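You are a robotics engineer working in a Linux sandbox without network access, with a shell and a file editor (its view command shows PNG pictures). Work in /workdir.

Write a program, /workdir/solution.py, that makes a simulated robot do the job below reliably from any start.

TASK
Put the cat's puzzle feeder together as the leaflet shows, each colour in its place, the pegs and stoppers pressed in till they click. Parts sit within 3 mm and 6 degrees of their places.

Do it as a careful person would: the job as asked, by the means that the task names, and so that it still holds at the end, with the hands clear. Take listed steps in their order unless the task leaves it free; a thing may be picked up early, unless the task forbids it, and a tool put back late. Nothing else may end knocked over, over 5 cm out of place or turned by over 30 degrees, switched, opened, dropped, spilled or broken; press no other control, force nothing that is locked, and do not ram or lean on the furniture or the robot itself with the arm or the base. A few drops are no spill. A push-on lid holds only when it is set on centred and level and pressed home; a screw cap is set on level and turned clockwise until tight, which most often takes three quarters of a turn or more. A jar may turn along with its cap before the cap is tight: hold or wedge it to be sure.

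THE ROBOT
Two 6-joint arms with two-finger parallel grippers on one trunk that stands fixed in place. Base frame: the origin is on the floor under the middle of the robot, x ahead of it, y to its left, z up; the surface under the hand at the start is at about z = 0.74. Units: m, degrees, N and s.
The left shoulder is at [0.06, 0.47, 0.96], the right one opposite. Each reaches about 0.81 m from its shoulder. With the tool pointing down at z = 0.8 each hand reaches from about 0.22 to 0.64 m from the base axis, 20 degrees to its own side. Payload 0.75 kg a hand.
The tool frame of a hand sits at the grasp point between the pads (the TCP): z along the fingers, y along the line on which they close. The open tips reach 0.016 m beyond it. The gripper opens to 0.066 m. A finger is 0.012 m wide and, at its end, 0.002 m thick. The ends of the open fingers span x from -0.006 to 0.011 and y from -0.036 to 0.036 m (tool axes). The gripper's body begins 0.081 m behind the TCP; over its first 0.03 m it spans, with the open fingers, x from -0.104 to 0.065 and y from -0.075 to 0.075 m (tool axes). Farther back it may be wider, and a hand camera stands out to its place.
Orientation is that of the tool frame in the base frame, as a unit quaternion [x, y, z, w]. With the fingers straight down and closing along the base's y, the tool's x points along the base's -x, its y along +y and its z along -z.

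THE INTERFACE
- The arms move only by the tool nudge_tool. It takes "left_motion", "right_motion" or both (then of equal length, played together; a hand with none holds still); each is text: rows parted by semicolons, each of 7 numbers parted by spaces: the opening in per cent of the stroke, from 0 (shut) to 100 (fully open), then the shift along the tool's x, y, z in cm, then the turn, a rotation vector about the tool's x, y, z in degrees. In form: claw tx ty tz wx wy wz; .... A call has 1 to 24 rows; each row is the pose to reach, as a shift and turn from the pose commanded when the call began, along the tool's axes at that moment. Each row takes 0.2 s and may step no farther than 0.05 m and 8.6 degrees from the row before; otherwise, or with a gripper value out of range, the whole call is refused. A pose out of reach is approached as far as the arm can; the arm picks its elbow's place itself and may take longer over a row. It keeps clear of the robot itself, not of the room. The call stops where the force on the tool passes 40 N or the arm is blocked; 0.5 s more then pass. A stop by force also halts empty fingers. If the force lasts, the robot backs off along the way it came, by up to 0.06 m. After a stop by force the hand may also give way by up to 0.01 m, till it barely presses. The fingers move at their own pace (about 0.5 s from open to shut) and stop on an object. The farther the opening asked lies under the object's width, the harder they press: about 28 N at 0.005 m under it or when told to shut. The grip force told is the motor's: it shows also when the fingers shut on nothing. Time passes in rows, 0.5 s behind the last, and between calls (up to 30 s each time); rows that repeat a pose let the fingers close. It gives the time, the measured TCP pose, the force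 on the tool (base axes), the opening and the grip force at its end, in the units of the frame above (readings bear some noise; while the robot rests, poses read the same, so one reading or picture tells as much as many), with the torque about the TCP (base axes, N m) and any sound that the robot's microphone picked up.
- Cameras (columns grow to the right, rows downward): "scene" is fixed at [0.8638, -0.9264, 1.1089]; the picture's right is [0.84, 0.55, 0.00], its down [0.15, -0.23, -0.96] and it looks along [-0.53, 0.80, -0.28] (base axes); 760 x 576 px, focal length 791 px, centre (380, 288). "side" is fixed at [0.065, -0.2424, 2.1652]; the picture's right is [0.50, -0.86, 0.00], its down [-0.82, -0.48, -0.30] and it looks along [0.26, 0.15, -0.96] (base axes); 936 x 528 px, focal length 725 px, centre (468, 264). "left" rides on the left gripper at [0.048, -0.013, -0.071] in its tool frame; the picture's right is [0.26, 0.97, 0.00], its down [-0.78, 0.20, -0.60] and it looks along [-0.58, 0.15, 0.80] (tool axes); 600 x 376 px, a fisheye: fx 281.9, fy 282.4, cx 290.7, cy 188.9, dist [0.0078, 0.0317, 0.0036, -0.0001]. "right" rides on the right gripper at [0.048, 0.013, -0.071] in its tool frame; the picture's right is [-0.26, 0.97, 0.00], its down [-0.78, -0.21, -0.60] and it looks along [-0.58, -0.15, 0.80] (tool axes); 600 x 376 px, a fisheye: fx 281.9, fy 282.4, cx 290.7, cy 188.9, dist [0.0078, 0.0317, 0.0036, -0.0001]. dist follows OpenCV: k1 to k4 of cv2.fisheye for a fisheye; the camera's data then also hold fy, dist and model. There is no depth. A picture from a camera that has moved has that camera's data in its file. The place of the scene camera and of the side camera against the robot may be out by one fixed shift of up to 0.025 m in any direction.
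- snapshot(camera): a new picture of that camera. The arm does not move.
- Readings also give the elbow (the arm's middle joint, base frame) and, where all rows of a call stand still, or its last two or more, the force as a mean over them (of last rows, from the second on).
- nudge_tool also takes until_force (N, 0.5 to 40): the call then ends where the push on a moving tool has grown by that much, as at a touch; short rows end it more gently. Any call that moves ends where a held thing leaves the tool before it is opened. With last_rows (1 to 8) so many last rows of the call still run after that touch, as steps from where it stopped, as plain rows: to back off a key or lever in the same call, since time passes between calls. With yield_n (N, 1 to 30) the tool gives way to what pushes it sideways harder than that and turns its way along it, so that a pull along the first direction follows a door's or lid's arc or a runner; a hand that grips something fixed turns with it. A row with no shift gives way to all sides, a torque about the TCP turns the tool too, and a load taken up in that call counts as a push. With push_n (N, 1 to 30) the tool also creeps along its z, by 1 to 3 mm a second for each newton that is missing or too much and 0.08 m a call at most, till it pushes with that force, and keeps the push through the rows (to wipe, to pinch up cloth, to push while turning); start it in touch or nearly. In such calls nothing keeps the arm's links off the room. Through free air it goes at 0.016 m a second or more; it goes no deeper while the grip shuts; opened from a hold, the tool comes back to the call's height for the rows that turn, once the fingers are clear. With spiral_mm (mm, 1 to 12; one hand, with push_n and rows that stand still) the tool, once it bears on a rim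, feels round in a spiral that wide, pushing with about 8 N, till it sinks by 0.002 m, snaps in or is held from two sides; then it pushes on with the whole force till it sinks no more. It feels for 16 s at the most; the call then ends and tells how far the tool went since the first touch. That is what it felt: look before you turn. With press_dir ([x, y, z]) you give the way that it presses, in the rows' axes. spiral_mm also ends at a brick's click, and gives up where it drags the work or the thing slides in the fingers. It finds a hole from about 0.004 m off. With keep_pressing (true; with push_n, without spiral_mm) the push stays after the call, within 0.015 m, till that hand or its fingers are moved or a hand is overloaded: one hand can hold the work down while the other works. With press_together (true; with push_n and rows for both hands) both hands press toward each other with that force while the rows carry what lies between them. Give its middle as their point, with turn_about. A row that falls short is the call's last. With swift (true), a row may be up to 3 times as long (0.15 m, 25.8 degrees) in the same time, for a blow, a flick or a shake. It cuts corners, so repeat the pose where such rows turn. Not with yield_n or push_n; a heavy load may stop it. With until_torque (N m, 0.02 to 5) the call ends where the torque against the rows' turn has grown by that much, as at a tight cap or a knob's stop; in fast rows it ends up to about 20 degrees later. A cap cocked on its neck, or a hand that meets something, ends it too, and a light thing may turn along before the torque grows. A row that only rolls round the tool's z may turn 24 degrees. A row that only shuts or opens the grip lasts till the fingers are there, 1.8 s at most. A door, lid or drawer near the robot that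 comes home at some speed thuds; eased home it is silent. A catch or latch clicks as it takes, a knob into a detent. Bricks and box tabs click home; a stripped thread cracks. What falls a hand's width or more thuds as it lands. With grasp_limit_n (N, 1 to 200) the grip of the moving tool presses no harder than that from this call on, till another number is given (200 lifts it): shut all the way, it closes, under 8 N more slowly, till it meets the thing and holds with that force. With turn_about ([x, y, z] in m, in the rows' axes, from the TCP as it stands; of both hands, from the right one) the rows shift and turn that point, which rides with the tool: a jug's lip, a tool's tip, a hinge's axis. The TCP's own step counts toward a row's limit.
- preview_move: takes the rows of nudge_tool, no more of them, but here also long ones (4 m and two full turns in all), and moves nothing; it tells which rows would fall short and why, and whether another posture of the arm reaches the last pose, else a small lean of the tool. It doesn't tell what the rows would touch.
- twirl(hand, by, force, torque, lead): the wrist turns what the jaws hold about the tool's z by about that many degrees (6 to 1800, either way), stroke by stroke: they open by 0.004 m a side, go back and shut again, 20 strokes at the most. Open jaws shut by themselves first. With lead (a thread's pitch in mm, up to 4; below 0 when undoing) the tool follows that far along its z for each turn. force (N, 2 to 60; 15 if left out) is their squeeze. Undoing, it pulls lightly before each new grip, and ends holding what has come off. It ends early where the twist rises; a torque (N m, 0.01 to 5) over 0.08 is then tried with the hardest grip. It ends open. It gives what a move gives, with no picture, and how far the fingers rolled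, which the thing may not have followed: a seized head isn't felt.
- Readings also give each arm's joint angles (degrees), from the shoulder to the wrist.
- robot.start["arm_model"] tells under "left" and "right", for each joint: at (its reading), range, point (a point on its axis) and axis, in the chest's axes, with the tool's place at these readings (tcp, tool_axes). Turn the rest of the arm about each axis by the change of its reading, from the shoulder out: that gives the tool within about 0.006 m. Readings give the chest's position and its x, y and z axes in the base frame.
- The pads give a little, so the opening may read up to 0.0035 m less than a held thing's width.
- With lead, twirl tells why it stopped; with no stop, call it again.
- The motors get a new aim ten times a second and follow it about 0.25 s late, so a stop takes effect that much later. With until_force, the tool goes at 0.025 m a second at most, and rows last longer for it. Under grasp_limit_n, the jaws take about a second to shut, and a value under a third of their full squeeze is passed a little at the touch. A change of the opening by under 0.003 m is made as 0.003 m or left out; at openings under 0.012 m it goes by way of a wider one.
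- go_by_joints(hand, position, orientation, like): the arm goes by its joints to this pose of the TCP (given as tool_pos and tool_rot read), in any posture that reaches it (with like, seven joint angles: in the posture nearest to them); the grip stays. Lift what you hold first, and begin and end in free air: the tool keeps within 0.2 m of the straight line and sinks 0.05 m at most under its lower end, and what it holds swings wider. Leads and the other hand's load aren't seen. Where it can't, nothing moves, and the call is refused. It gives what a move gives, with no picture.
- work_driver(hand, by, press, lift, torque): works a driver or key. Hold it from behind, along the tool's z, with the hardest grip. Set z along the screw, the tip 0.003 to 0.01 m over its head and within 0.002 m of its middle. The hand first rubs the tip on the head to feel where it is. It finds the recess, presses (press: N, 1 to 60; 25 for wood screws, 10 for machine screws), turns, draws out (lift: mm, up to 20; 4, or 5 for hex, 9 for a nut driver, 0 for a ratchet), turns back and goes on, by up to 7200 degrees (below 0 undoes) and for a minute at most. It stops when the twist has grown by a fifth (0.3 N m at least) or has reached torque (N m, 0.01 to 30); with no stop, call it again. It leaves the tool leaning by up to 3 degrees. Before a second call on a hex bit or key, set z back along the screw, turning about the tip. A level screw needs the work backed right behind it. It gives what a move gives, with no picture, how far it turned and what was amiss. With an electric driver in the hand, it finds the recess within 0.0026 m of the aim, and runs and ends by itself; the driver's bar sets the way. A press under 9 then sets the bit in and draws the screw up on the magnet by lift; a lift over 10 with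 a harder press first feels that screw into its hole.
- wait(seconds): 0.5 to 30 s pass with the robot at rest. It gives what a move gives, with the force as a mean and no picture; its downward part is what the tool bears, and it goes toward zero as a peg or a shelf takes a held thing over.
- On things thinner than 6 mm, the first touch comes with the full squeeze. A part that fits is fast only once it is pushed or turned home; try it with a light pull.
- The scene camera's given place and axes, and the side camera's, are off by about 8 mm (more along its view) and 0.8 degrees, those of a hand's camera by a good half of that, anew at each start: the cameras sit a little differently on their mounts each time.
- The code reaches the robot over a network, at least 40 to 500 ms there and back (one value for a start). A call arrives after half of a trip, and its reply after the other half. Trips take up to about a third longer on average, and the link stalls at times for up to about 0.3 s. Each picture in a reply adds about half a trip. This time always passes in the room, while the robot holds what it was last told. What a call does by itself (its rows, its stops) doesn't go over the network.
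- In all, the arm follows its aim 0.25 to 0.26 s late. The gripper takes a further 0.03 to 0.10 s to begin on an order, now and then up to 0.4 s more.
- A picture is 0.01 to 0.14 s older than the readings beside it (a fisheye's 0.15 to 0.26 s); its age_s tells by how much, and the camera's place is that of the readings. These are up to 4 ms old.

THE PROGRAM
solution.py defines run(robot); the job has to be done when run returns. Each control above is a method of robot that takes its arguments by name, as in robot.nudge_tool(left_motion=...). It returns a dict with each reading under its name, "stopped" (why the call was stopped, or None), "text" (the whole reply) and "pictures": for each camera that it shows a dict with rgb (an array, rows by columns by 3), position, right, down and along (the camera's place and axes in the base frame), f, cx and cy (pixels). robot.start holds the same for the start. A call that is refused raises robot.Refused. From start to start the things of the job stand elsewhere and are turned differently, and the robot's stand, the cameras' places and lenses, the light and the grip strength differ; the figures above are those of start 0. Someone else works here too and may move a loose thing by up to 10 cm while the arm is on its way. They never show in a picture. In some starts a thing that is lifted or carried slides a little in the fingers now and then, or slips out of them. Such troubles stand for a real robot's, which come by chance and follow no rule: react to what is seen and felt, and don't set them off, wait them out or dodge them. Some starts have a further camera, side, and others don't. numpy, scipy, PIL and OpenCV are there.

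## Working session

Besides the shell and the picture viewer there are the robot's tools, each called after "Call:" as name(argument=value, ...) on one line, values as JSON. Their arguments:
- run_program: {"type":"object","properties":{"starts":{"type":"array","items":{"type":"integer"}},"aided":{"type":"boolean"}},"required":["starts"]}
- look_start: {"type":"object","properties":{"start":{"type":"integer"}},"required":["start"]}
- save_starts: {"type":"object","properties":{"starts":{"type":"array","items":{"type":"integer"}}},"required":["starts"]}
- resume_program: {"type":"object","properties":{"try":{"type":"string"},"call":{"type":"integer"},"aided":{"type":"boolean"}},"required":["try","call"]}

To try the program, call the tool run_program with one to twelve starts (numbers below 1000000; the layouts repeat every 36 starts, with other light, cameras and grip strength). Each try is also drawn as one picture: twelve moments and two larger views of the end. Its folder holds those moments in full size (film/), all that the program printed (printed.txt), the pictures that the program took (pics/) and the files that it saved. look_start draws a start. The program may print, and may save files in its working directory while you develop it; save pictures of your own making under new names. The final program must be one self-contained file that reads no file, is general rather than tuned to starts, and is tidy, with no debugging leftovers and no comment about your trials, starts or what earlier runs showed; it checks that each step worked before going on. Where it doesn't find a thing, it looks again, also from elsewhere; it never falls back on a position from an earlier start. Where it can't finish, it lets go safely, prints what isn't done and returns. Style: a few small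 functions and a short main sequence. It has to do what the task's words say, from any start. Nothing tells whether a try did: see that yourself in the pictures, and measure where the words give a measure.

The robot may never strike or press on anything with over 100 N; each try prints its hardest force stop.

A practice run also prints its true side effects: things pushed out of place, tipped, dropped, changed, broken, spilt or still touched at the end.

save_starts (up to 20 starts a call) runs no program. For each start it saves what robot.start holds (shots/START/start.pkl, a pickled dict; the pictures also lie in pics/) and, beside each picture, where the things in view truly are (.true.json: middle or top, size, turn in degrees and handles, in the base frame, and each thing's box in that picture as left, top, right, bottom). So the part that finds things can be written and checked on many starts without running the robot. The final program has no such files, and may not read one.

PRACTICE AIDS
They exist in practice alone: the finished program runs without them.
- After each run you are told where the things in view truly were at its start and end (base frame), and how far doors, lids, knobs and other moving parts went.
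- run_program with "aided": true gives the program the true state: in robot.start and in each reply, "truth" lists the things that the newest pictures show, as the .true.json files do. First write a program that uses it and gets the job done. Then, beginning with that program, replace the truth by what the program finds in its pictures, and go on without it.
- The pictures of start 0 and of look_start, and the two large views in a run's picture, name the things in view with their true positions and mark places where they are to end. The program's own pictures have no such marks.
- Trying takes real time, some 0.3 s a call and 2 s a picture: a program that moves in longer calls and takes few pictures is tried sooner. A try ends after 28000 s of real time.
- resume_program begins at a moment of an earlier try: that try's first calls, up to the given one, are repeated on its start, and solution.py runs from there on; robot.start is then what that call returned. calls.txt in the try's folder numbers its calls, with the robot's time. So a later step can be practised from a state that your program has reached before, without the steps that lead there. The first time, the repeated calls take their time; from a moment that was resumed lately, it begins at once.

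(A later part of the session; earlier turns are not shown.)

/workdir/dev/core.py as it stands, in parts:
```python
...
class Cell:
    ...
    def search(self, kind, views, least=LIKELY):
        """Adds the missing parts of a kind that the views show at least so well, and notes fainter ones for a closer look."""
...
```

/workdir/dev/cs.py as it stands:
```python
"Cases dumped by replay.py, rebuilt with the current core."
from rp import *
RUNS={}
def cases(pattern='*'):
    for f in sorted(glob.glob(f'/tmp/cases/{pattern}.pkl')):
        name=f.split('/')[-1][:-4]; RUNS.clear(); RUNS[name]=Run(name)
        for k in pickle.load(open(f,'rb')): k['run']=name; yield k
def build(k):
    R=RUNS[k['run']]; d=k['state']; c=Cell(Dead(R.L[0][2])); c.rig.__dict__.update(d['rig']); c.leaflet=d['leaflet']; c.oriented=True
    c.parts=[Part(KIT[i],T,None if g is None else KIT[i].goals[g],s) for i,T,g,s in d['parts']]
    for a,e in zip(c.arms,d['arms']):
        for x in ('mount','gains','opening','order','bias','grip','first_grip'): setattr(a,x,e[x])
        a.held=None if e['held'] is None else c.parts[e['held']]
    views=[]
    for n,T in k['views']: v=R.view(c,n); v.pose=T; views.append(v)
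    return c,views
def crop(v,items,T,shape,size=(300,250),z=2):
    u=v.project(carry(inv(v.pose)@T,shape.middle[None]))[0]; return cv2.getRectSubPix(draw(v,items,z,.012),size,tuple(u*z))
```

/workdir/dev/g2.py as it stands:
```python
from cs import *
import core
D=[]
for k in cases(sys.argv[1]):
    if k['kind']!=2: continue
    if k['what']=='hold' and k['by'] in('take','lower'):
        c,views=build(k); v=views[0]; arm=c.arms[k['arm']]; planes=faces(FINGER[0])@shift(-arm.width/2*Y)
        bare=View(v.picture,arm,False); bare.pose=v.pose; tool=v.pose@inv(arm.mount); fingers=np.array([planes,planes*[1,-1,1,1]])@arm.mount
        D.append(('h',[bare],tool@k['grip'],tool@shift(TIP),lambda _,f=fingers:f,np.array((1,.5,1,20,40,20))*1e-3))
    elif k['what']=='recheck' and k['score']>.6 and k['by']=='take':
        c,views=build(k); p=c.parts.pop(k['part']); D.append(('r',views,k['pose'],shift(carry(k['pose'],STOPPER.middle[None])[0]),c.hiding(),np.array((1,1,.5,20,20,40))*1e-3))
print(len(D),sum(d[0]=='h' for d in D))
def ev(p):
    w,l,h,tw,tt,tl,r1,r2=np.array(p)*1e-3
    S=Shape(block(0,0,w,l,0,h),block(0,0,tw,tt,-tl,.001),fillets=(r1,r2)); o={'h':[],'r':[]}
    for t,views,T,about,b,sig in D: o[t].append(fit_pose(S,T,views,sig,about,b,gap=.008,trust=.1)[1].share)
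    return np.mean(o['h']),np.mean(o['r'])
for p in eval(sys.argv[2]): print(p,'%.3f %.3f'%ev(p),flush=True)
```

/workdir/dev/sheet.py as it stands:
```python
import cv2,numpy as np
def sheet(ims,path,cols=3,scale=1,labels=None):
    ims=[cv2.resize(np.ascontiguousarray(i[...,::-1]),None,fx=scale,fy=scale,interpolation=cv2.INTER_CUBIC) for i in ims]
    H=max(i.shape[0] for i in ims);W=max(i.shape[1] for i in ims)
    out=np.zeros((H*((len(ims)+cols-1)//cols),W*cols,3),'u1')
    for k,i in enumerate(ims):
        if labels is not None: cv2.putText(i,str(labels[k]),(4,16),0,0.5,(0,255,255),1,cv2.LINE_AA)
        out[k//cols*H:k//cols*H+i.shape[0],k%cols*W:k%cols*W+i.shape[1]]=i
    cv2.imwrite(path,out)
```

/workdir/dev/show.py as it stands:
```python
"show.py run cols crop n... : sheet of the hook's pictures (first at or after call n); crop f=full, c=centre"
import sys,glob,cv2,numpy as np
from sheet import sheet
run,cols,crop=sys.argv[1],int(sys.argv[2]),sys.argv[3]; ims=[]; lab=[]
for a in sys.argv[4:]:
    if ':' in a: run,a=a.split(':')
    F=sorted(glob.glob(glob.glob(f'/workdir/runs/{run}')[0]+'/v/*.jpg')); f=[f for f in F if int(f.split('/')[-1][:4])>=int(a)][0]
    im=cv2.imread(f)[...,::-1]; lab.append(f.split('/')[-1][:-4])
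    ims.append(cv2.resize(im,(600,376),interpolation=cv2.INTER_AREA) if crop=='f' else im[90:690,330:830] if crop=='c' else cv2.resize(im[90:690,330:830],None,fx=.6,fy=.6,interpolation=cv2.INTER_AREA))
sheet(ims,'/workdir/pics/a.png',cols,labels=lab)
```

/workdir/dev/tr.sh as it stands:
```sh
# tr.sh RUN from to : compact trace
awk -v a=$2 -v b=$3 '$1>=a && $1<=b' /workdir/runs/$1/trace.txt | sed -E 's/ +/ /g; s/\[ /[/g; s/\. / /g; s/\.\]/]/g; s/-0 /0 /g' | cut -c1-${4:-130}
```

```bash
cd /workdir/dev; export OMP_NUM_THREADS=1 OPENBLAS_NUM_THREADS=1; cat >> g2.py <<'E'
if len(sys.argv)>3:
    p=np.array(eval(sys.argv[3]),float); best=sum(ev(p))
    for step in (.4,.4,.2,.2):
        for i in range(8):
            for s in (step,-step):
                while True:
                    q=p.copy(); q[i]+=s
                    if q[i]<0: break
                    v=sum(ev(q))
                    if v<=best+.001: break
                    p,best=q,v
        print(p.round(2),'%.3f %.3f'%ev(p),flush=True)
E
time python g2.py '023*' '[]' '(14,22,12,13,6.4,14,1,.5)'; cat /tmp/rp_4*.txt
```

```text
65 45
[14.  21.6 12.4 13.4  6.4 14.   1.   0.5] 0.607 0.797
[14.  21.2 12.4 13.8  6.4 14.   1.   0.5] 0.620 0.790
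[14.  21.4 12.4 14.   6.2 14.   1.   0.7] 0.629 0.799
[14.  21.4 12.4 14.   6.2 14.   1.   0.7] 0.629 0.799
Stopped: it didn't stay in place. Not done: stopper, tall peg, short peg, fence, well, red cover, yellow cover, blue cover
024_start447 done 1067 1068 137 cpu 228
real	1m30.168s
user	0m28.282s
sys	0m0.173s
```

```bash
cd /workdir/dev; cp src024/p1_geometry.py ../src/; sh mk.sh; cat > st3.py <<'E'
import glob,re,sys,numpy as np,collections
V=lambda s:np.array(s.split(),float)
T=collections.Counter(); B=collections.defaultdict(list)
for f in sorted(glob.glob('/workdir/runs/0[12][0-9]_*/trace.txt')):
    run=f.split('/')[-2]
    if int(run[:3])<int(sys.argv[1]): continue
    kind=None; L=open(f).read().split('\n')
    for i,l in enumerate(L):
        m=re.search(r'plan (.*?) \[',l)
        if m and 'plan' in l[:12]: kind=m.group(1).split()[-1]
        m=re.search(r'grip (\d+)/(\d+) w([\d.]+) \[(.*?)\] slid (\S+)',l)
        if m:
            T[kind]+=1; d=V(m.group(4))
            if np.hypot(d[0],d[2])>3 or abs(d[4])>7:
                nxt=[x for x in L[i+1:] if 'TROUBLE' in x or 'DONE' in x or ' plan ' in x or 'push_home' in x][:1]
                B[kind].append('%s:%s %s/%s w%s %s +%s -> %s'%(run[:3]+'_'+run[9:],l.split()[0],m.group(1),m.group(2),m.group(3),d[[0,2,4]].round().astype(int).tolist(),m.group(5),re.sub(' +',' ',nxt[0])[:38] if nxt else ''))
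for k in sys.argv[2:]:
    print('==',k,T[k],len(B[k])); print('\n'.join(B[k]))
print({k:(T[k],len(B[k])) for k in T})
E
python st3.py 18 stopper | grep -v '^024'
```

```text
== stopper 774 25
023_397:231 17/39 w13.0 [-3, 4, 4] +0.37 ->  279 TROUBLE the stopper won't go in
{'post': (703, 5), 'drum': (458, 20), 'stopper': (774, 25), 'peg': (1799, 8), 'fence': (725, 14), 'well': (703, 2), 'cover': (572, 0)}
```

```bash
cd /workdir/dev; python st3.py 24 post drum peg fence well cover
```

```text
== post 87 1
024_433:89 134/196 w21.2 [2, 2, 0] +0.20 ->  117 DONE post 47
== drum 37 1
024_437:161 56/180 w36.2 [2, 5, -2] +0.56 ->  180 DONE drum 53
== peg 247 7
024_434:689 25/56 w16.5 [-1, 4, 2] +0.43 ->  706 DONE short peg 34
024_434:741 18/32 w8.5 [-3, 7, -4] +0.21 ->  750 plan short peg [485.4 19.1 -2.2] 
024_437:401 53/113 w16.5 [2, 2, 0] +0.43 ->  418 DONE tall peg 29
024_455:230 15/68 w16.3 [-3, 1, 0] +0.69 ->  250 DONE tall peg 52
024_455:375 41/81 w16.6 [2, 1, 33] +0.20 ->  399 plan short peg [356. 33.1 23. ] u
024_460:1167 39/74 w16.6 [-2, 3, 1] +0.26 -> 1184 DONE tall peg 28
024_460:1246 9/28 w8.6 [-3, 7, -5] +0.42 -> 1255 plan short peg [487.4 5.8 -3. ] u
== fence 113 7
024_433:989 42/127 w4.7 [-4, 6, 3] +0.52 -> 1009 DONE fence 85
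024_433:1033 33/91 w4.7 [0, 7, -6] +0.43 -> 1125 DONE fence 116
024_433:1110 61/89 w4.7 [-2, 4, -1] +0.11 -> 1125 DONE fence 116
024_433:1138 19/70 w4.7 [2, 1, 20] +0.65 -> 1177 DONE fence 52
024_437:666 48/117 w4.9 [-4, 10, 0] +0.42 ->  680 DONE fence 25
024_454:667 21/86 w5.0 [-1, 4, -2] +0.44 ->  685 DONE fence 41
024_460:1410 46/93 w4.8 [0, 4, -1] +0.33 -> 1424 DONE fence 25
== well 86 0

== cover 80 0

{'post': (87, 1), 'drum': (37, 1), 'stopper': (206, 24), 'peg': (247, 7), 'fence': (113, 7), 'well': (86, 0), 'cover': (80, 0)}
```

```bash
cd /workdir/dev; awk '/^def check_hold/,/^def follow_part/' src023/p8_work.py; python show.py 024_start434 6 c 689 741 024_start455:375 024_start460:1246 024_start433:989 1033 1110 1138 024_start437:666 024_start454:667 024_start460:1410 024_start437:161
```

```text
def check_hold(cell, arm, wary=False):
    """Measures how the held part lies in the fingers: near to how it was taken, unless it has plainly slid.
    A wary check, or a poor match of a long part, also tries whether it has sunk or swung far between them."""
    def measure(T, sigma, blurs=(2.5, 1.5), trust=0.1):
        T, found = fit_pose(kind.shape, T, [bare], np.array(sigma) * 1e-3, tips, lambda _: fingers, blurs=blurs, gap=0.008, trust=trust)
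        return found.share, inv(tool) @ T

    if arm.width < 0.002:
        raise Trouble(f"the {arm.held.kind.name} slipped out")
    view, kind, planes = cell.watch(arm), arm.held.kind, faces(FINGER[0]) @ shift(-arm.width / 2 * Y)
    bare, tool, fingers = View(view.picture, arm, False), view.pose @ inv(arm.mount), np.array([planes, planes * [1, -1, 1, 1]]) @ arm.mount
    bare.pose, tips, before, plane = view.pose, tool @ shift(TIP), tool @ arm.first_grip, SQUARE @ tool[:3, [0, 2, 1]].T
    near, arm.grip = measure(before, (0.7, 0.3, 0.7, 15, 20, 15))
    share, slid = measure(before, (3, 0.5, 3, 40, 150, 40), (6, 4, 2.5, 1.5), 0.02)
    if near < 0.7 and wary or near < 0.5 and kind.shape.radius > 0.035:
        swings = shift(0.002 * plane) @ (tips @ spin(1, np.arange(-45, 46, 3) * DEG) @ inv(tips) @ before)[:, None]
        sunk = shift(np.outer([0.004, 0.008, 0.012], tool[:3, [0, 2]] @ -tool[2, [0, 2]])) @ before
        far = [measure(T, (1.5, 0.3, 1.5, 15, 50, 15)) for T in (*sunk, *likeliest(kind.shape, kind.paints[0], swings, plane, [view], [view.clear]))]
        share, slid = max([(share, slid)] + [one for one in far if one[0] > 0.65], key=lambda one: one[0])
    if share > max(near + 0.1, 0.65 if wary else 0.35):
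        arm.grip = arm.first_grip = slid


def follow_part(part, before, tool):
```

View /workdir/pics/a.png

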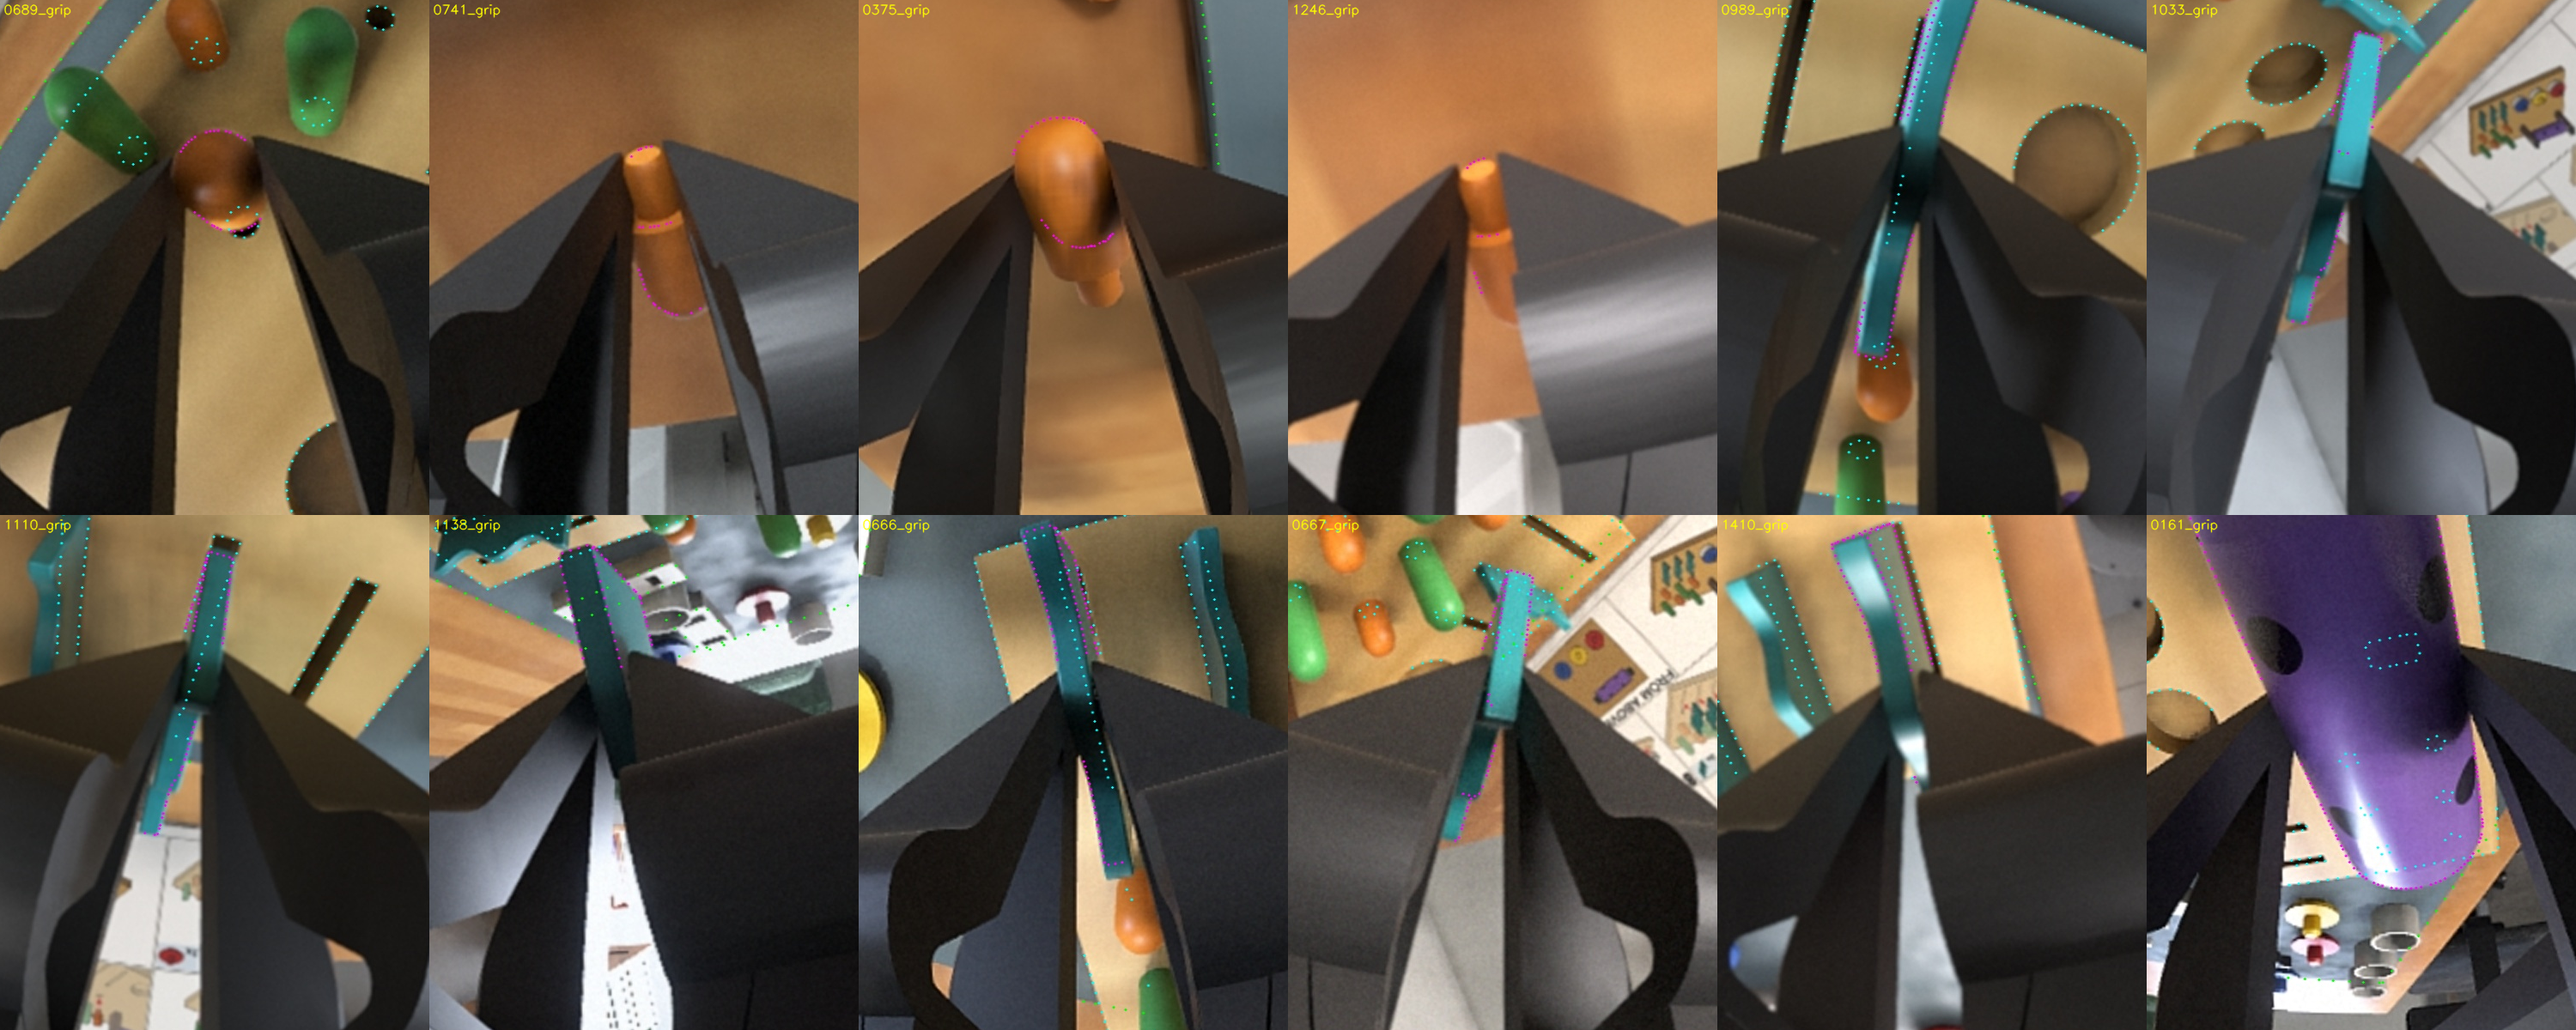

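```bash
cd /workdir/dev; for a in "437 660 681" "454 660 686" "460 1405 1425" "433 920 1180"; do set -- $a; echo == $1; sh tr.sh 024_start$1 $2 $3 120; done; cat /tmp/rp_4*.txt
```

```text
== 437
 662 closed w4.9 miss [0.9 -0.7 -0.6 0.1 0.2 0.1]
 664 grip 102/123 w4.9 [0 0 0.1 -0.1 -0.1 0.1] slid 0.02 reg 198/198
 664 place GOAL [-115.1 -18.2 8 ] cost 1.1 rest 0.0 lean -20 q [58 61 43 -14 60 -141]
 666 grip 48/117 w4.9 [-4.1 -0.5 10.2 0.3 -0.4 0.1] slid 0.42 reg 232/234
 668 at [1.6 -1.3 5.5] [-0.4 -0.5 0 ] F [4 5 3]
 669 grip 82/99 w4.9 [0 -0.1 -0.1 0 0 0 ] slid -0.01 reg 202/203
 671 at [0.6 -1.3 1 ] [-0.3 -0.1 0.1] F [6 9 1]
 673 at [0.9 -1.2 -6.2] [-0.1 -0.2 -0.1] F [-7 -12 4]
 675 at [0.2 0.2 -14 ] [0.1 -0.1 -0.2] F [-3 -4 4]
 677 at [-0.7 0.4 -13 ] [0 0.1 0 ] F [8 12 -0]
 677 let_go w4.9
 680 recheck 0.74 [0.5 0.2]
 680 DONE fence 25
 680 INSPECT fence
== 454
 663 closed w5.0 miss [-0.7 1.1 0.1 -0.2 0 0.1]
 663 let_go w5.0
 667 grip 21/86 w5.0 [-1.1 -0.2 3.7 0.2 -1.8 0.4] slid 0.44 reg 132/137
 667 place GOAL [-82.1 80.5 8 ] cost 1.1 rest 0.0 lean 23 q [50 55 53 -19 54 49]
 669 grip 63/84 w5.0 [-0.1 -0.2 0.1 0.2 0 0.1] slid -0.02 reg 338/346
 671 at [0.3 -2 7.7] [-0.3 -0.1 -0.2] F [1 -2 4]
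 672 grip 55/84 w5.0 [0 0.1 -0.1 -0.2 -0.1 -0.5] slid 0.05 reg 270/284
 674 at [0.3 -1.3 2.2] [-0.3 0 -0.2] F [-11 13 2]
 676 at [0.5 0.9 -4.1] [0.2 0 -0.1] F [0 -1 6]
 678 at [0 3.9 -12.1] [0.7 -0.3 0 ] F [3 -3 4]
 680 at [0.1 3.6 -13.3] [0.3 -0.4 0 ] F [-1 1 2]
 682 at [0.1 3.6 -13.2] [0.1 -0.5 0.2] F [-1 1 -1]
 682 let_go w5.0
 685 recheck 0.69 [0.5 0.4]
 685 DONE fence 41
 685 ===== fence [56 -52 8]
 685 plan fence [244 -84.8 19.9] up [0 0 1] right w6 o22 lean -15 c0.0 doubt 0.0 (False,)
== 460
1406 closed w4.8 miss [-0.3 0.6 0.1 -0.2 -0.1 0 ]
1408 grip 82/93 w4.8 [-0.1 0.1 0.1 0.2 0 0.1] slid 0.01 reg 201/204
1408 place GOAL [-22.5 -139.3 8 ] cost 0.6 rest 0.0 lean -5 q [61 44 75 -3 66 -21]
1410 grip 46/93 w4.8 [-0.3 -0.1 3.9 -0.3 -0.8 -0.1] slid 0.33 reg 155/177
1412 at [1.5 0.2 8.3] [0 -0.2 -0.1] F [-6 -12 0]
1413 grip 70/88 w4.8 [0 0 0 0.1 -0.1 0 ] slid 0.03 reg 135/150
1415 at [-0.4 1 4 ] [0.2 0.3 -0.2] F [-4 -9 2]
1417 at [-0.6 -0.6 -6.6] [-0.1 -0.1 0.1] F [1 1 5]
1419 at [-0.8 -0.3 -13.7] [0.2 0 0.1] F [-1 1 7]
1421 at [-0.8 -0.2 -13.5] [0.2 0 0.1] F [-1 -2 -0]
1421 let_go w4.8
1424 recheck 0.66 [1.3 2.7]
1424 DONE fence 25
1424 INSPECT fence
== 433
 920 at [-0.1 0.4 -12.3] [0.1 -0.1 -0.4] F [0 -1 15]
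 922 at [0.1 0.1 -12.2] [0.1 -0.1 -0.4] F [-4 3 -2]
 922 let_go w16.6
 924 DONE short peg 52
 924 ===== fence [56 -52 8]
 924 plan fence [244.2 -84.8 19.4] up [0 0 1] right w6 o22 lean 45 c1.2 > left w6 o22 lean -15 c1.2 doubt 0.0 (False,)
 928 recheck 0.61 [1.7 1 ]
 933 closed w4.7 miss [-0.1 -0.4 -1.3 0.1 0.2 -0.2]
 935 grip 53/61 w4.7 [-0.3 0 -0.1 0.1 0 -0.1] slid 0.08 reg 156/196
 938 grip 48/58 w4.7 [0.1 -0.1 -0.1 0.1 0 0 ] slid 0.09 reg 266/289
 940 passed 86/101 [0.7 0.1 -0.3 -0.8 0.3 0.1]
 945 closed w5.0 miss [-1.2 -0.7 0.6 0.1 0 -0.1]
 945 let_go w4.7
 949 grip 56/84 w4.7 [0.3 0 0.4 -0.2 -1.5 0 ] slid 0.12 reg 278/279
 949 place GOAL [-41 35.8 8 ] cost 1.0 rest 0.0 lean -17 q [52 51 61 -15 57 -131]
 952 grip 72/83 w4.7 [-0.2 0 0 -0.4 0.1 0 ] slid 0.02 reg 377/381
 954 at [-0.4 -0.5 7.9] [0 -0.1 -0.2] F [2 -1 4]
 955 grip 72/84 w4.7 [0 0 0 -0.1 0 0 ] slid 0.01 reg 341/347
 957 at [-1.3 -0.4 1.6] [-0.3 0.2 0.1] F [-10 13 2]
 959 at [0.6 1.6 -2.4] [0.3 -0.2 0.2] F [-1 1 6]
 961 at [0.6 -0.2 8.5] [0 -0.1 0.2] F [0 0 -5]
 962 grip 72/85 w4.7 [0 0 0 0.2 0 0.1] slid -0.02 reg 365/373
 964 at [-0.9 -2.4 -0.5] [-0.5 0.2 -0.1] F [-9 10 2]
 966 at [-0.1 -0.5 -6.6] [-0.3 0 0.1] F [-4 4 3]
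 968 at [0.1 -0.3 -14.2] [0 0.1 0 ] F [0 -1 6]
 970 at [0.1 -0.4 -14.2] [-0.2 0 0.2] F [1 -2 -1]
 970 let_go w4.7
 973 recheck 0.77 [8.9 0.9]
 977 slant right 59 deg heading -168
 980 slant left 39 deg heading -10
 980 recheck 0.60 [0.5 0.1]
 980 plan fence [-40.7 36.3 37.1] up [0 0 1] left w6 o22 lean -20 c0.0 doubt 0.0 (False,)
 982 recheck 0.67 [1 1.7]
 987 closed w4.7 miss [-0.2 -0.4 0 0.1 -0.2 -0.1]
 989 grip 42/127 w4.7 [-3.6 -0.2 6.1 0 3 0 ] slid 0.52 reg 437/445
 989 place GOAL [-40.5 35.5 8 ] cost 0.4 rest 0.0 lean -17 q [50 56 51 -13 61 -135]
 991 grip 100/114 w4.7 [0 0 0.1 -0.2 0 -0.1] slid 0.00 reg 423/431
 993 at [-0.8 0 7.5] [-0.2 0.1 0.2] F [2 -1 3]
 994 grip 104/113 w4.7 [0 0 0 0.1 0 0 ] slid -0.01 reg 395/395
 996 at [-0.6 0 2.4] [-0.1 0.2 0.2] F [0 1 2]
 998 at [0.1 0.1 -5.6] [-0.1 0 -0.2] F [3 -2 4]
1000 at [0.6 0.5 -12.3] [0.1 0.1 0.1] F [0 0 6]
1002 at [0.8 0.5 -12.3] [0.1 -0.1 0.1] F [4 -7 3]
1004 at [1 0.7 -12.6] [0.3 -0.2 0 ] F [5 -8 10]
1006 at [0.9 0.4 -12.5] [0.2 -0.1 -0.2] F [3 -4 0]
1006 let_go w4.7
1009 recheck 0.86 [0.4 0 ]
1009 DONE fence 85
1009 ===== fence [94 -52 8]
1009 plan fence [336.3 -84.9 20 ] up [0 0 1] right w6 o22 lean -35 c1.2 > left w6 o22 lean 38 c1.2 doubt 0.0 (False,)
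1013 recheck 0.74 [0.4 0.2]
1018 closed w4.7 miss [0 -0.7 -0.2 -0.2 -0.1 0 ]
1020 grip 88/103 w4.7 [-0.2 0.1 0.1 -0.2 -0.2 -0.1] slid 0.01 reg 161/165
1022 grip 93/101 w4.7 [0.1 -0.1 0 0.3 0.1 0.1] slid -0.02 reg 252/252
1024 passed 75/122 [0.2 0.2 -0.2 0.7 0 0.5]
1029 closed w4.7 miss [-0.7 0.7 -0.7 -0.1 -0.2 -0.1]
1029 let_go w4.7
1033 grip 33/91 w4.7 [0.5 -0.2 7.4 0.1 -5.6 0.2] slid 0.43 reg 143/150
1033 place GOAL [-78 41.7 8 ] cost 0.8 rest 0.0 lean 19 q [49 45 72 -17 50 49]
1035 grip 74/86 w4.7 [-0.2 -0.2 0.1 0.2 0 0.1] slid -0.02 reg 329/332
1037 at [0.5 -0.6 9.7] [-0.2 -0.1 0.1] F [3 -1 4]
1038 grip 75/87 w4.7 [0.1 0 0 0.3 0 0 ] slid -0.04 reg 272/279
1040 at [-0.9 0 2.5] [0 0.3 0.2] F [-1 2 3]
1042 at [0.7 -0.6 -6.4] [-0.1 -0.1 0.1] F [-2 1 3]
1044 at [0.8 1 -7.6] [0.2 -0.3 0 ] F [-1 0 11]
1046 at [0.4 1.2 -7.6] [0.2 -0.3 0.2] F [-1 3 10]
1048 at [0.3 1.2 -7.6] [0.2 -0.2 0.1] F [-3 4 13]
1050 at [1.7 -2.6 8.3] [-0.4 0.2 -0.2] F [0 1 -6]
1051 grip 62/89 w4.7 [0 0 0 -0.3 0.1 0.2] slid -0.07 reg 267/272
1053 at [0.9 -0.2 3.4] [0 -0.2 -0.1] F [2 -3 2]
1055 at [0.9 0.3 -5.3] [0 -0.3 0.1] F [1 -2 3]
1057 at [0.7 1.8 -7.3] [0.5 -0.1 0 ] F [-5 4 9]
1059 at [0.4 1.8 -7.4] [0.2 -0.2 0.1] F [-5 6 10]
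1061 at [0.4 1.9 -7.6] [0.2 -0.3 0.1] F [5 -4 15]
1063 at [1 -1.8 9 ] [-0.3 0 0.1] F [0 1 -6]
1064 grip 63/89 w4.7 [0 0 0 -0.1 0 0.1] slid 0.08 reg 267/272
1066 at [1.3 -0.6 4.2] [0.2 -0.3 -0.2] F [0 -2 3]
1068 at [-0.1 -2 -7 ] [-0.2 0 -0.1] F [-4 4 3]
1070 at [0.9 1.2 -7.6] [0.1 0 -0.1] F [-12 13 9]
1072 at [0.5 1.7 -7.4] [0.2 -0.2 0.2] F [2 -3 13]
1074 at [0.5 2.1 -7.3] [0.4 -0.3 0.2] F [4 -6 15]
1076 at [0.6 -1.5 8.3] [-0.2 0.1 0 ] F [0 0 -6]
1077 grip 69/89 w4.7 [0.1 0 0 0.1 0.1 0 ] slid -0.04 reg 269/273
1079 at [0.5 -0.2 3.8] [-0.1 -0.1 -0.1] F [2 -2 4]
1081 at [0.5 0.5 -5.5] [0 -0.2 0.3] F [4 -3 4]
1083 at [0.8 1.5 -7.3] [0.5 -0.2 0.1] F [-1 2 11]
1085 at [0.6 2 -7.4] [0.5 -0.2 0 ] F [-3 4 12]
1087 at [0.5 2 -7.5] [0.3 -0.3 0 ] F [-4 5 14]
1089 at [1.7 -1.8 9.2] [-0.1 0 -0.4] F [0 1 -6]
1090 grip 62/88 w4.7 [0 0 0 0 0 -0] slid 0.09 reg 268/274
1092 at [1.7 0.2 2 ] [-0.1 0.1 0.2] F [-8 9 2]
1094 at [3.4 3.3 -0.5] [0.7 -0.3 0.1] F [0 -1 7]
1096 at [0.6 -0.4 9.9] [-0.1 -0.1 -0.1] F [11 -13 -4]
1097 grip 76/89 w4.7 [0 0 0 0.1 0 -0.1] slid -0.05 reg 273/278
1099 at [-0.6 0.1 2.2] [0.1 0.1 0 ] F [-1 2 4]
1101 at [0.3 0.3 -5.6] [0.1 -0.1 0.1] F [2 -2 3]
1103 at [0.6 1.7 -7.4] [0.4 -0.1 -0.1] F [-3 2 9]
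1105 at [0.5 1.6 -7.5] [0.1 -0.3 0.1] F [-5 5 9]
1107 at [0.3 1.8 -7.6] [0.2 -0.2 0.2] F [4 -3 16]
1109 at [1 -1.8 8.2] [-0.3 0 0 ] F [-1 0 -6]
1110 grip 61/89 w4.7 [-1.8 0.2 3.7 -0.5 -0.7 0.1] slid 0.11 reg 266/272
1112 at [0.7 -0.1 3.6] [0.1 -0.2 0 ] F [10 -13 -4]
1114 at [-0.1 0.4 -5.5] [-0.1 -0.2 0.1] F [2 -3 3]
1116 at [0.1 2 -10.1] [0.4 -0.2 0.2] F [-1 2 7]
1118 at [0.2 2.3 -10.2] [0.4 -0.2 0.2] F [2 -3 8]
1120 at [0.4 2.7 -10.2] [0.4 -0.3 -0.1] F [5 -6 9]
1122 at [0.5 2.7 -9.9] [0.4 -0.3 0 ] F [0 0 -2]
1122 let_go w4.7
1125 recheck 0.79 [0.8 1.5]
1125 DONE fence 116
1125 ===== fence [132 -52 8]
1125 plan fence [290.2 -84.8 19.6] up [0 0 1] right w6 o22 lean 45 c0.6 > left w6 o22 lean -20 c1.2 doubt 0.0 (False,)
1129 recheck 0.60 [1.2 1.1]
1134 closed w4.7 miss [0.2 -0.2 -0.4 0.2 0.1 -0.1]
1136 grip 26/70 w4.7 [0.1 -0.1 -0.1 -0.1 0 -0.1] slid 0.26 reg 188/226
1138 grip 19/70 w4.7 [2 0 1.1 0.5 19.9 0 ] slid 0.65 reg 164/192
1140 passed 86/100 [-0.3 0 -0.3 -0.6 0.1 -0.4]
1145 closed w4.7 miss [-2.1 -0.1 -0.7 -0.1 -0.2 0.2]
1145 let_go w4.7
1149 grip 33/83 w4.7 [0.1 -0.1 0.1 -0.1 -0.1 -0.3] slid 0.23 reg 189/190
1149 place GOAL [-115.6 48.2 8 ] cost 0.8 rest 0.0 lean -20 q [46 40 83 -19 43 -133]
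1152 grip 57/80 w4.7 [0 -0.1 0.1 -0.1 -0.1 0 ] slid 0.06 reg 309/309
1154 at [-1.1 1.5 9.8] [-0.1 -0.1 0.2] F [1 0 4]
1155 grip 49/80 w4.7 [-0.1 0.1 0.3 0 -1.5 0 ] slid 0.14 reg 219/219
1157 at [-0.9 1.8 3.7] [0 0 0.2] F [3 -2 4]
1159 at [1.1 2.7 -1.5] [0.5 -0.2 0 ] F [1 0 7]
1161 at [1.2 0 9.1] [-0.1 -0.1 -0.1] F [1 -1 -6]
1162 grip 66/83 w4.7 [-0.1 -0.1 0.1 0 0 0.1] slid -0.01 reg 239/239
1164 at [-1 -0.1 2.4] [0 -0.1 0.3] F [-2 2 2]
1166 at [0.1 -0.5 -5.2] [0 0 0.1] F [-4 4 4]
1168 at [0.4 -0.7 -12.6] [-0.1 -0.1 0.1] F [-2 -1 7]
1170 at [0.5 -0.8 -12.5] [-0.1 -0.1 0.1] F [2 -2 1]
1170 let_go w4.7
1173 recheck 0.76 [14 0]
1175 slant left 39 deg heading -11
1177 slant left 40 deg heading -11
1177 recheck 0.76 [0.8 0.1]
1177 DONE fence 52
1177 INSPECT fence
1179 slant left 29 deg heading 124
Stopped: it didn't stay in place. Not done: stopper, tall peg, short peg, fence, well, red cover, yellow cover, blue cover
024_start447 done 1067 1068 137 cpu 228
```

```bash
cd /workdir/dev; sh tr.sh 024_start460 60 620 170 | grep -v 'base moved' | awk '!/survey/ || NR%1==0' | cut -c1-170 | head -110
```

```text
 62 recheck 0.57 [1.7 3.6]
 67 recheck 0.47 [2.8 6.2]
 67 TROUBLE the stopper isn't where it was
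 67 recover
 72 survey 4 po72 fe77 fe69 fe69 re74 ye68 bl82 ta88 ta82 ta78 sh71 sh70 we71 po68 dr68 sh68 we68 we68 st68 missing ['stopper'] hints 2
 97 survey 16 po72 fe77 fe69 fe69 re74 ye68 bl82 ta88 ta82 ta78 sh71 sh70 we71 po68 dr68 sh68 we68 we68 st68 st51 missing [] hints 0
 101 recheck 0.60 [0.6 6.7]
 101 ===== post [-135 60 8]
 101 plan post [-364.6 24.7 42.5] up [0 0 1] left w14 o30 lean 50 c0.1 doubt 0.0 (False,)
 104 recheck 0.81 [2.5 9.1]
 109 closed w13.0 miss [0.2 -1.3 0.4 0.1 0.2 0.1]
 111 grip 122/174 w12.8 [-0.2 -0.1 0 0.6 -0.3 -0.8] slid 0.09 reg 66/77
 111 place spot [80.1 20.1 32.9] cost 1.3 rest 3.7 lean -41 q [59 59 55 -17 28 -155]
 114 grip 116/177 w12.8 [0 0.1 -0.1 0 0 0 ] slid 0.01 reg 265/285
 116 at [-1 -1.6 5.2] [-0.3 0.3 0.2] F [-8 12 4]
 118 at [1.4 0.4 2.3] [0.1 -0.2 0.1] F [-5 8 5]
 120 at [1 0.2 2.5] [-0.2 -0.2 0.3] F [-3 4 -0]
 120 let_go w12.8
 123 recheck 0.63 [1.9 3.8]
 123 plan post [51.9 -10.5 32.8] up [-0.1 -1 0 ] right w14 o30 lean 38 c0.1 doubt 0.0 (False,)
 127 recheck 0.45 [1.3 2.4]
 131 recheck 0.48 [0.9 3.8]
 131 TROUBLE the post isn't where it was
 131 recover
 135 survey 4 po72 fe77 fe69 fe69 re74 ye68 bl82 ta88 ta82 ta78 sh71 sh70 we71 dr68 sh68 we68 we68 st68 st68 missing ['post'] hints 2
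 135 plan post [-303.9 24 43.3] up [0 0 1] left w14 o30 lean 55 c0.1 doubt 0.4 (False,)
 138 recheck 0.85 [4.7 5.3]
 143 closed w12.8 miss [0.3 -0.7 0.5 0 0.4 0 ]
 145 grip 114/176 w12.8 [-1.3 0.1 -0.8 0.4 -2.7 0 ] slid 0.16 reg 140/159
 145 place spot [80.1 20.1 32.9] cost 1.4 rest 3.7 lean -38 q [59 60 51 -14 33 -157]
 148 grip 115/172 w12.8 [0.1 0.2 -0.1 0.1 0 0 ] slid 0.00 reg 252/277
 150 at [4.2 1.4 20.3] [0.7 -1.1 -0.2] F [-8 12 9]
 152 at [6.5 3.2 19.9] [1.2 -1.8 -0.4] F [-4 7 14]
 154 at [6.5 2.9 20.2] [1.1 -1.7 -0.4] F [-1 1 0]
 154 let_go w12.8
 157 recheck 0.76 [20.3 9.9]
 157 plan post [55.7 -9.7 52.4] up [-0.1 -1 -0.1] right w14 o30 lean 48 c0.1 doubt 0.4 (False,)
 161 recheck 0.36 [3.8 8.6]
 165 recheck 0.46 [2.5 7.5]
 165 TROUBLE the post isn't where it was
 165 recover
 169 survey 4 fe77 fe69 fe69 re74 ye68 bl82 ta88 ta82 ta78 sh71 sh70 we71 dr68 sh68 we68 we68 st68 st68 missing ['post'] hints 1
 195 survey 16 fe77 fe69 fe69 re74 ye68 bl82 ta88 ta82 ta78 sh71 sh70 we71 dr68 sh68 we68 we68 st68 st68 missing ['post'] hints 2
 200 survey 18 fe77 fe69 fe69 re74 ye68 bl82 ta88 ta82 ta78 sh71 sh70 we71 dr68 sh68 we68 we68 st68 st68 missing ['post'] hints 1
 222 survey 28 fe77 fe69 fe69 re74 ye68 bl82 ta88 ta82 ta78 sh71 sh70 we71 dr68 sh68 we68 we68 st68 st68 missing ['post'] hints 1
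 224 survey 29 fe77 fe69 fe69 re74 ye68 bl82 ta88 ta82 ta78 sh71 sh70 we71 dr68 sh68 we68 we68 st68 st68 missing ['post'] hints 1
 250 survey 41 fe77 fe69 fe69 re74 ye68 bl82 ta88 ta82 ta78 sh71 sh70 we71 dr68 sh68 we68 we68 st68 st68 missing ['post'] hints 1
 252 survey 41 fe77 fe69 fe69 re74 ye68 bl82 ta88 ta82 ta78 sh71 sh70 we71 dr68 sh68 we68 we68 st68 st68 missing ['post'] hints 1
 252 TROUBLE no post was found
 252 recover
 277 survey 41 fe77 fe69 fe69 re74 ye68 bl82 ta88 ta82 ta78 sh71 sh70 we71 dr68 sh68 we68 we68 st68 st68 missing ['post'] hints 2
 281 survey 41 fe77 fe69 fe69 re74 ye68 bl82 ta88 ta82 ta78 sh71 sh70 we71 dr68 sh68 we68 we68 st68 st68 missing ['post'] hints 1
 303 survey 41 fe77 fe69 fe69 re74 ye68 bl82 ta88 ta82 ta78 sh71 sh70 we71 dr68 sh68 we68 we68 st68 st68 missing ['post'] hints 2
 308 survey 41 fe77 fe69 fe69 re74 ye68 bl82 ta88 ta82 ta78 sh71 sh70 we71 dr68 sh68 we68 we68 st68 st68 missing ['post'] hints 0
 335 survey 41 fe77 fe69 fe69 re74 ye68 bl82 ta88 ta82 ta78 sh71 sh70 we71 dr68 sh68 we68 we68 st68 st68 missing ['post'] hints 1
 337 survey 41 fe77 fe69 fe69 re74 ye68 bl82 ta88 ta82 ta78 sh71 sh70 we71 dr68 sh68 we68 we68 st68 st68 missing ['post'] hints 1
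 337 TROUBLE no post was found
 337 recover
 363 survey 41 fe77 fe69 fe69 re74 ye68 bl82 ta88 ta82 ta78 sh71 sh70 we71 dr68 sh68 we68 we68 st68 st68 missing ['post'] hints 2
 367 survey 41 fe77 fe69 fe69 re74 ye68 bl82 ta88 ta82 ta78 sh71 sh70 we71 dr68 sh68 we68 we68 st68 st68 missing ['post'] hints 1
 388 survey 41 fe77 fe69 fe69 re74 ye68 bl82 ta88 ta82 ta78 sh71 sh70 we71 dr68 sh68 we68 we68 st68 st68 missing ['post'] hints 0
 413 survey 41 fe77 fe69 fe69 re74 ye68 bl82 ta88 ta82 ta78 sh71 sh70 we71 dr68 sh68 we68 we68 st68 st68 missing ['post'] hints 0
 413 TROUBLE no post was found
 413 recover
 438 survey 41 fe77 fe69 fe69 re74 ye68 bl82 ta88 ta82 ta78 sh71 sh70 we71 dr68 sh68 we68 we68 st68 st68 missing ['post'] hints 2
 442 survey 41 fe77 fe69 fe69 re74 ye68 bl82 ta88 ta82 ta78 sh71 sh70 we71 dr68 sh68 we68 we68 st68 st68 missing ['post'] hints 1
 464 survey 41 fe77 fe69 fe69 re74 ye68 bl82 ta88 ta82 ta78 sh71 sh70 we71 dr68 sh68 we68 we68 st68 st68 missing ['post'] hints 2
 468 survey 41 fe77 fe69 fe69 re74 ye68 bl82 ta88 ta82 ta78 sh71 sh70 we71 dr68 sh68 we68 we68 st68 st68 missing ['post'] hints 0
 493 survey 41 fe77 fe69 fe69 re74 ye68 bl82 ta88 ta82 ta78 sh71 sh70 we71 dr68 sh68 we68 we68 st68 st68 missing ['post'] hints 1
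 495 survey 41 fe77 fe69 fe69 re74 ye68 bl82 ta88 ta82 ta78 sh71 sh70 we71 dr68 sh68 we68 we68 st68 st68 missing ['post'] hints 1
 495 plan post [55.7 -6.6 54.1] up [0.1 1 0 ] right w14 o30 lean 52 c0.1 doubt 2.0 (False,)
 498 recheck 0.44 [24 21]
 503 recheck 0.47 [0.7 178.8]
 503 TROUBLE the post lies otherwise
 503 recover
 503 plan post [55.9 -6.9 53.6] up [0 -1 0] right w14 o30 lean 39 c0.1 doubt 2.0 (False,)
 505 recheck 0.45 [1.5 4.3]
 509 recheck 0.44 [0.7 0.5]
 516 closed w12.8 miss [0.6 0.5 -0.4 -0.1 0.2 0.2]
 518 grip 106/153 w12.8 [0 -0.1 -1.3 -0.8 -0.3 0 ] slid 0.14 reg 213/261
 518 place GOAL [109.8 118.5 8 ] cost 0.7 rest 0.0 lean -51 q [15 49 77 61 54 73]
 520 grip 121/154 w12.8 [0.1 -0.1 0 0.1 -0.3 0 ] slid -0.02 reg 282/312
 522 at [0.8 -0.6 6.3] [0.1 -0.5 0.1] F [-2 -1 2]
 523 grip 115/156 w12.8 [-0.1 0 0 0 -0.1 -0.1] slid 0.02 reg 301/332
 525 at [-0.4 0.2 2.7] [0.1 0.1 0.1] F [-6 -2 2]
 527 at [-0.5 0.7 -2.1] [0.4 0.1 0.2] F [-1 -2 8]
 529 at [1 -0.4 5.7] [0.1 -0.2 0.5] F [12 3 -7]
 530 grip 116/154 w12.8 [0 0 0 0.1 0.1 0 ] slid 0.03 reg 306/335
 532 at [0.5 0.2 1.8] [0.2 -0.2 0.3] F [0 -1 1]
 534 at [0.1 0.1 -5.8] [0.1 -0.1 0.1] F [-6 -1 4]
 536 at [0 0.9 -14.1] [0.3 -0.2 0.2] F [-5 -1 4]
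 538 at [0.1 0.9 -14.2] [0.3 -0.3 0.2] F [0 0 -2]
 538 let_go w12.8
 541 recheck 0.65 [1.1 1.2]
 541 DONE post 440
 541 ===== post [-15 60 8]
 567 survey 12 fe77 fe69 fe69 re74 ye68 bl82 ta88 ta82 ta78 sh71 sh70 we71 dr68 sh68 we68 we68 st68 st68 po57 missing [] hints 0
 571 recheck 0.58 [0.5 1.1]
 571 plan post [56.5 -8.1 32.9] up [0 1 0] right w14 o30 lean 50 c0.1 doubt 0.0 (False,)
 573 recheck 0.40 [1.5 0.1]
 577 recheck 0.52 [0.1 0 ]
 584 closed w12.8 miss [1.3 0.6 -0.3 0 0.3 0 ]
 586 grip 116/142 w12.8 [-0.3 -0.1 0.2 -0.1 0.4 0 ] slid 0.01 reg 215/266
 586 place GOAL [100.9 -1.2 8 ] cost 0.4 rest 0.0 lean -40 q [24 31 106 61 38 73]
 588 grip 93/142 w12.8 [0.1 0 -0.1 0 -0.4 -0.1] slid -0.03 reg 300/325
 590 at [0.5 1.1 9 ] [0.2 -0.2 -0.1] F [0 0 4]
 591 grip 88/142 w12.8 [0 0 0 0 0 0] slid 0.09 reg 270/282
 593 at [0.3 0.4 3.5] [0.2 -0.1 -0.1] F [2 1 4]
 595 at [0.7 0.1 -5.8] [0 -0.2 -0.1] F [-4 -3 4]
 597 at [-0.3 0.2 -14.1] [0.1 0 0 ] F [1 -1 6]
```

```bash
cd /workdir/dev; python show.py 024_start460 3 f 123 127 131 161 165 503 509 571 573; cat /tmp/rp_4*.txt
```

```text
Stopped: it didn't stay in place. Not done: stopper, tall peg, short peg, fence, well, red cover, yellow cover, blue cover
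024_start447 done 1067 1068 137 cpu 228
```

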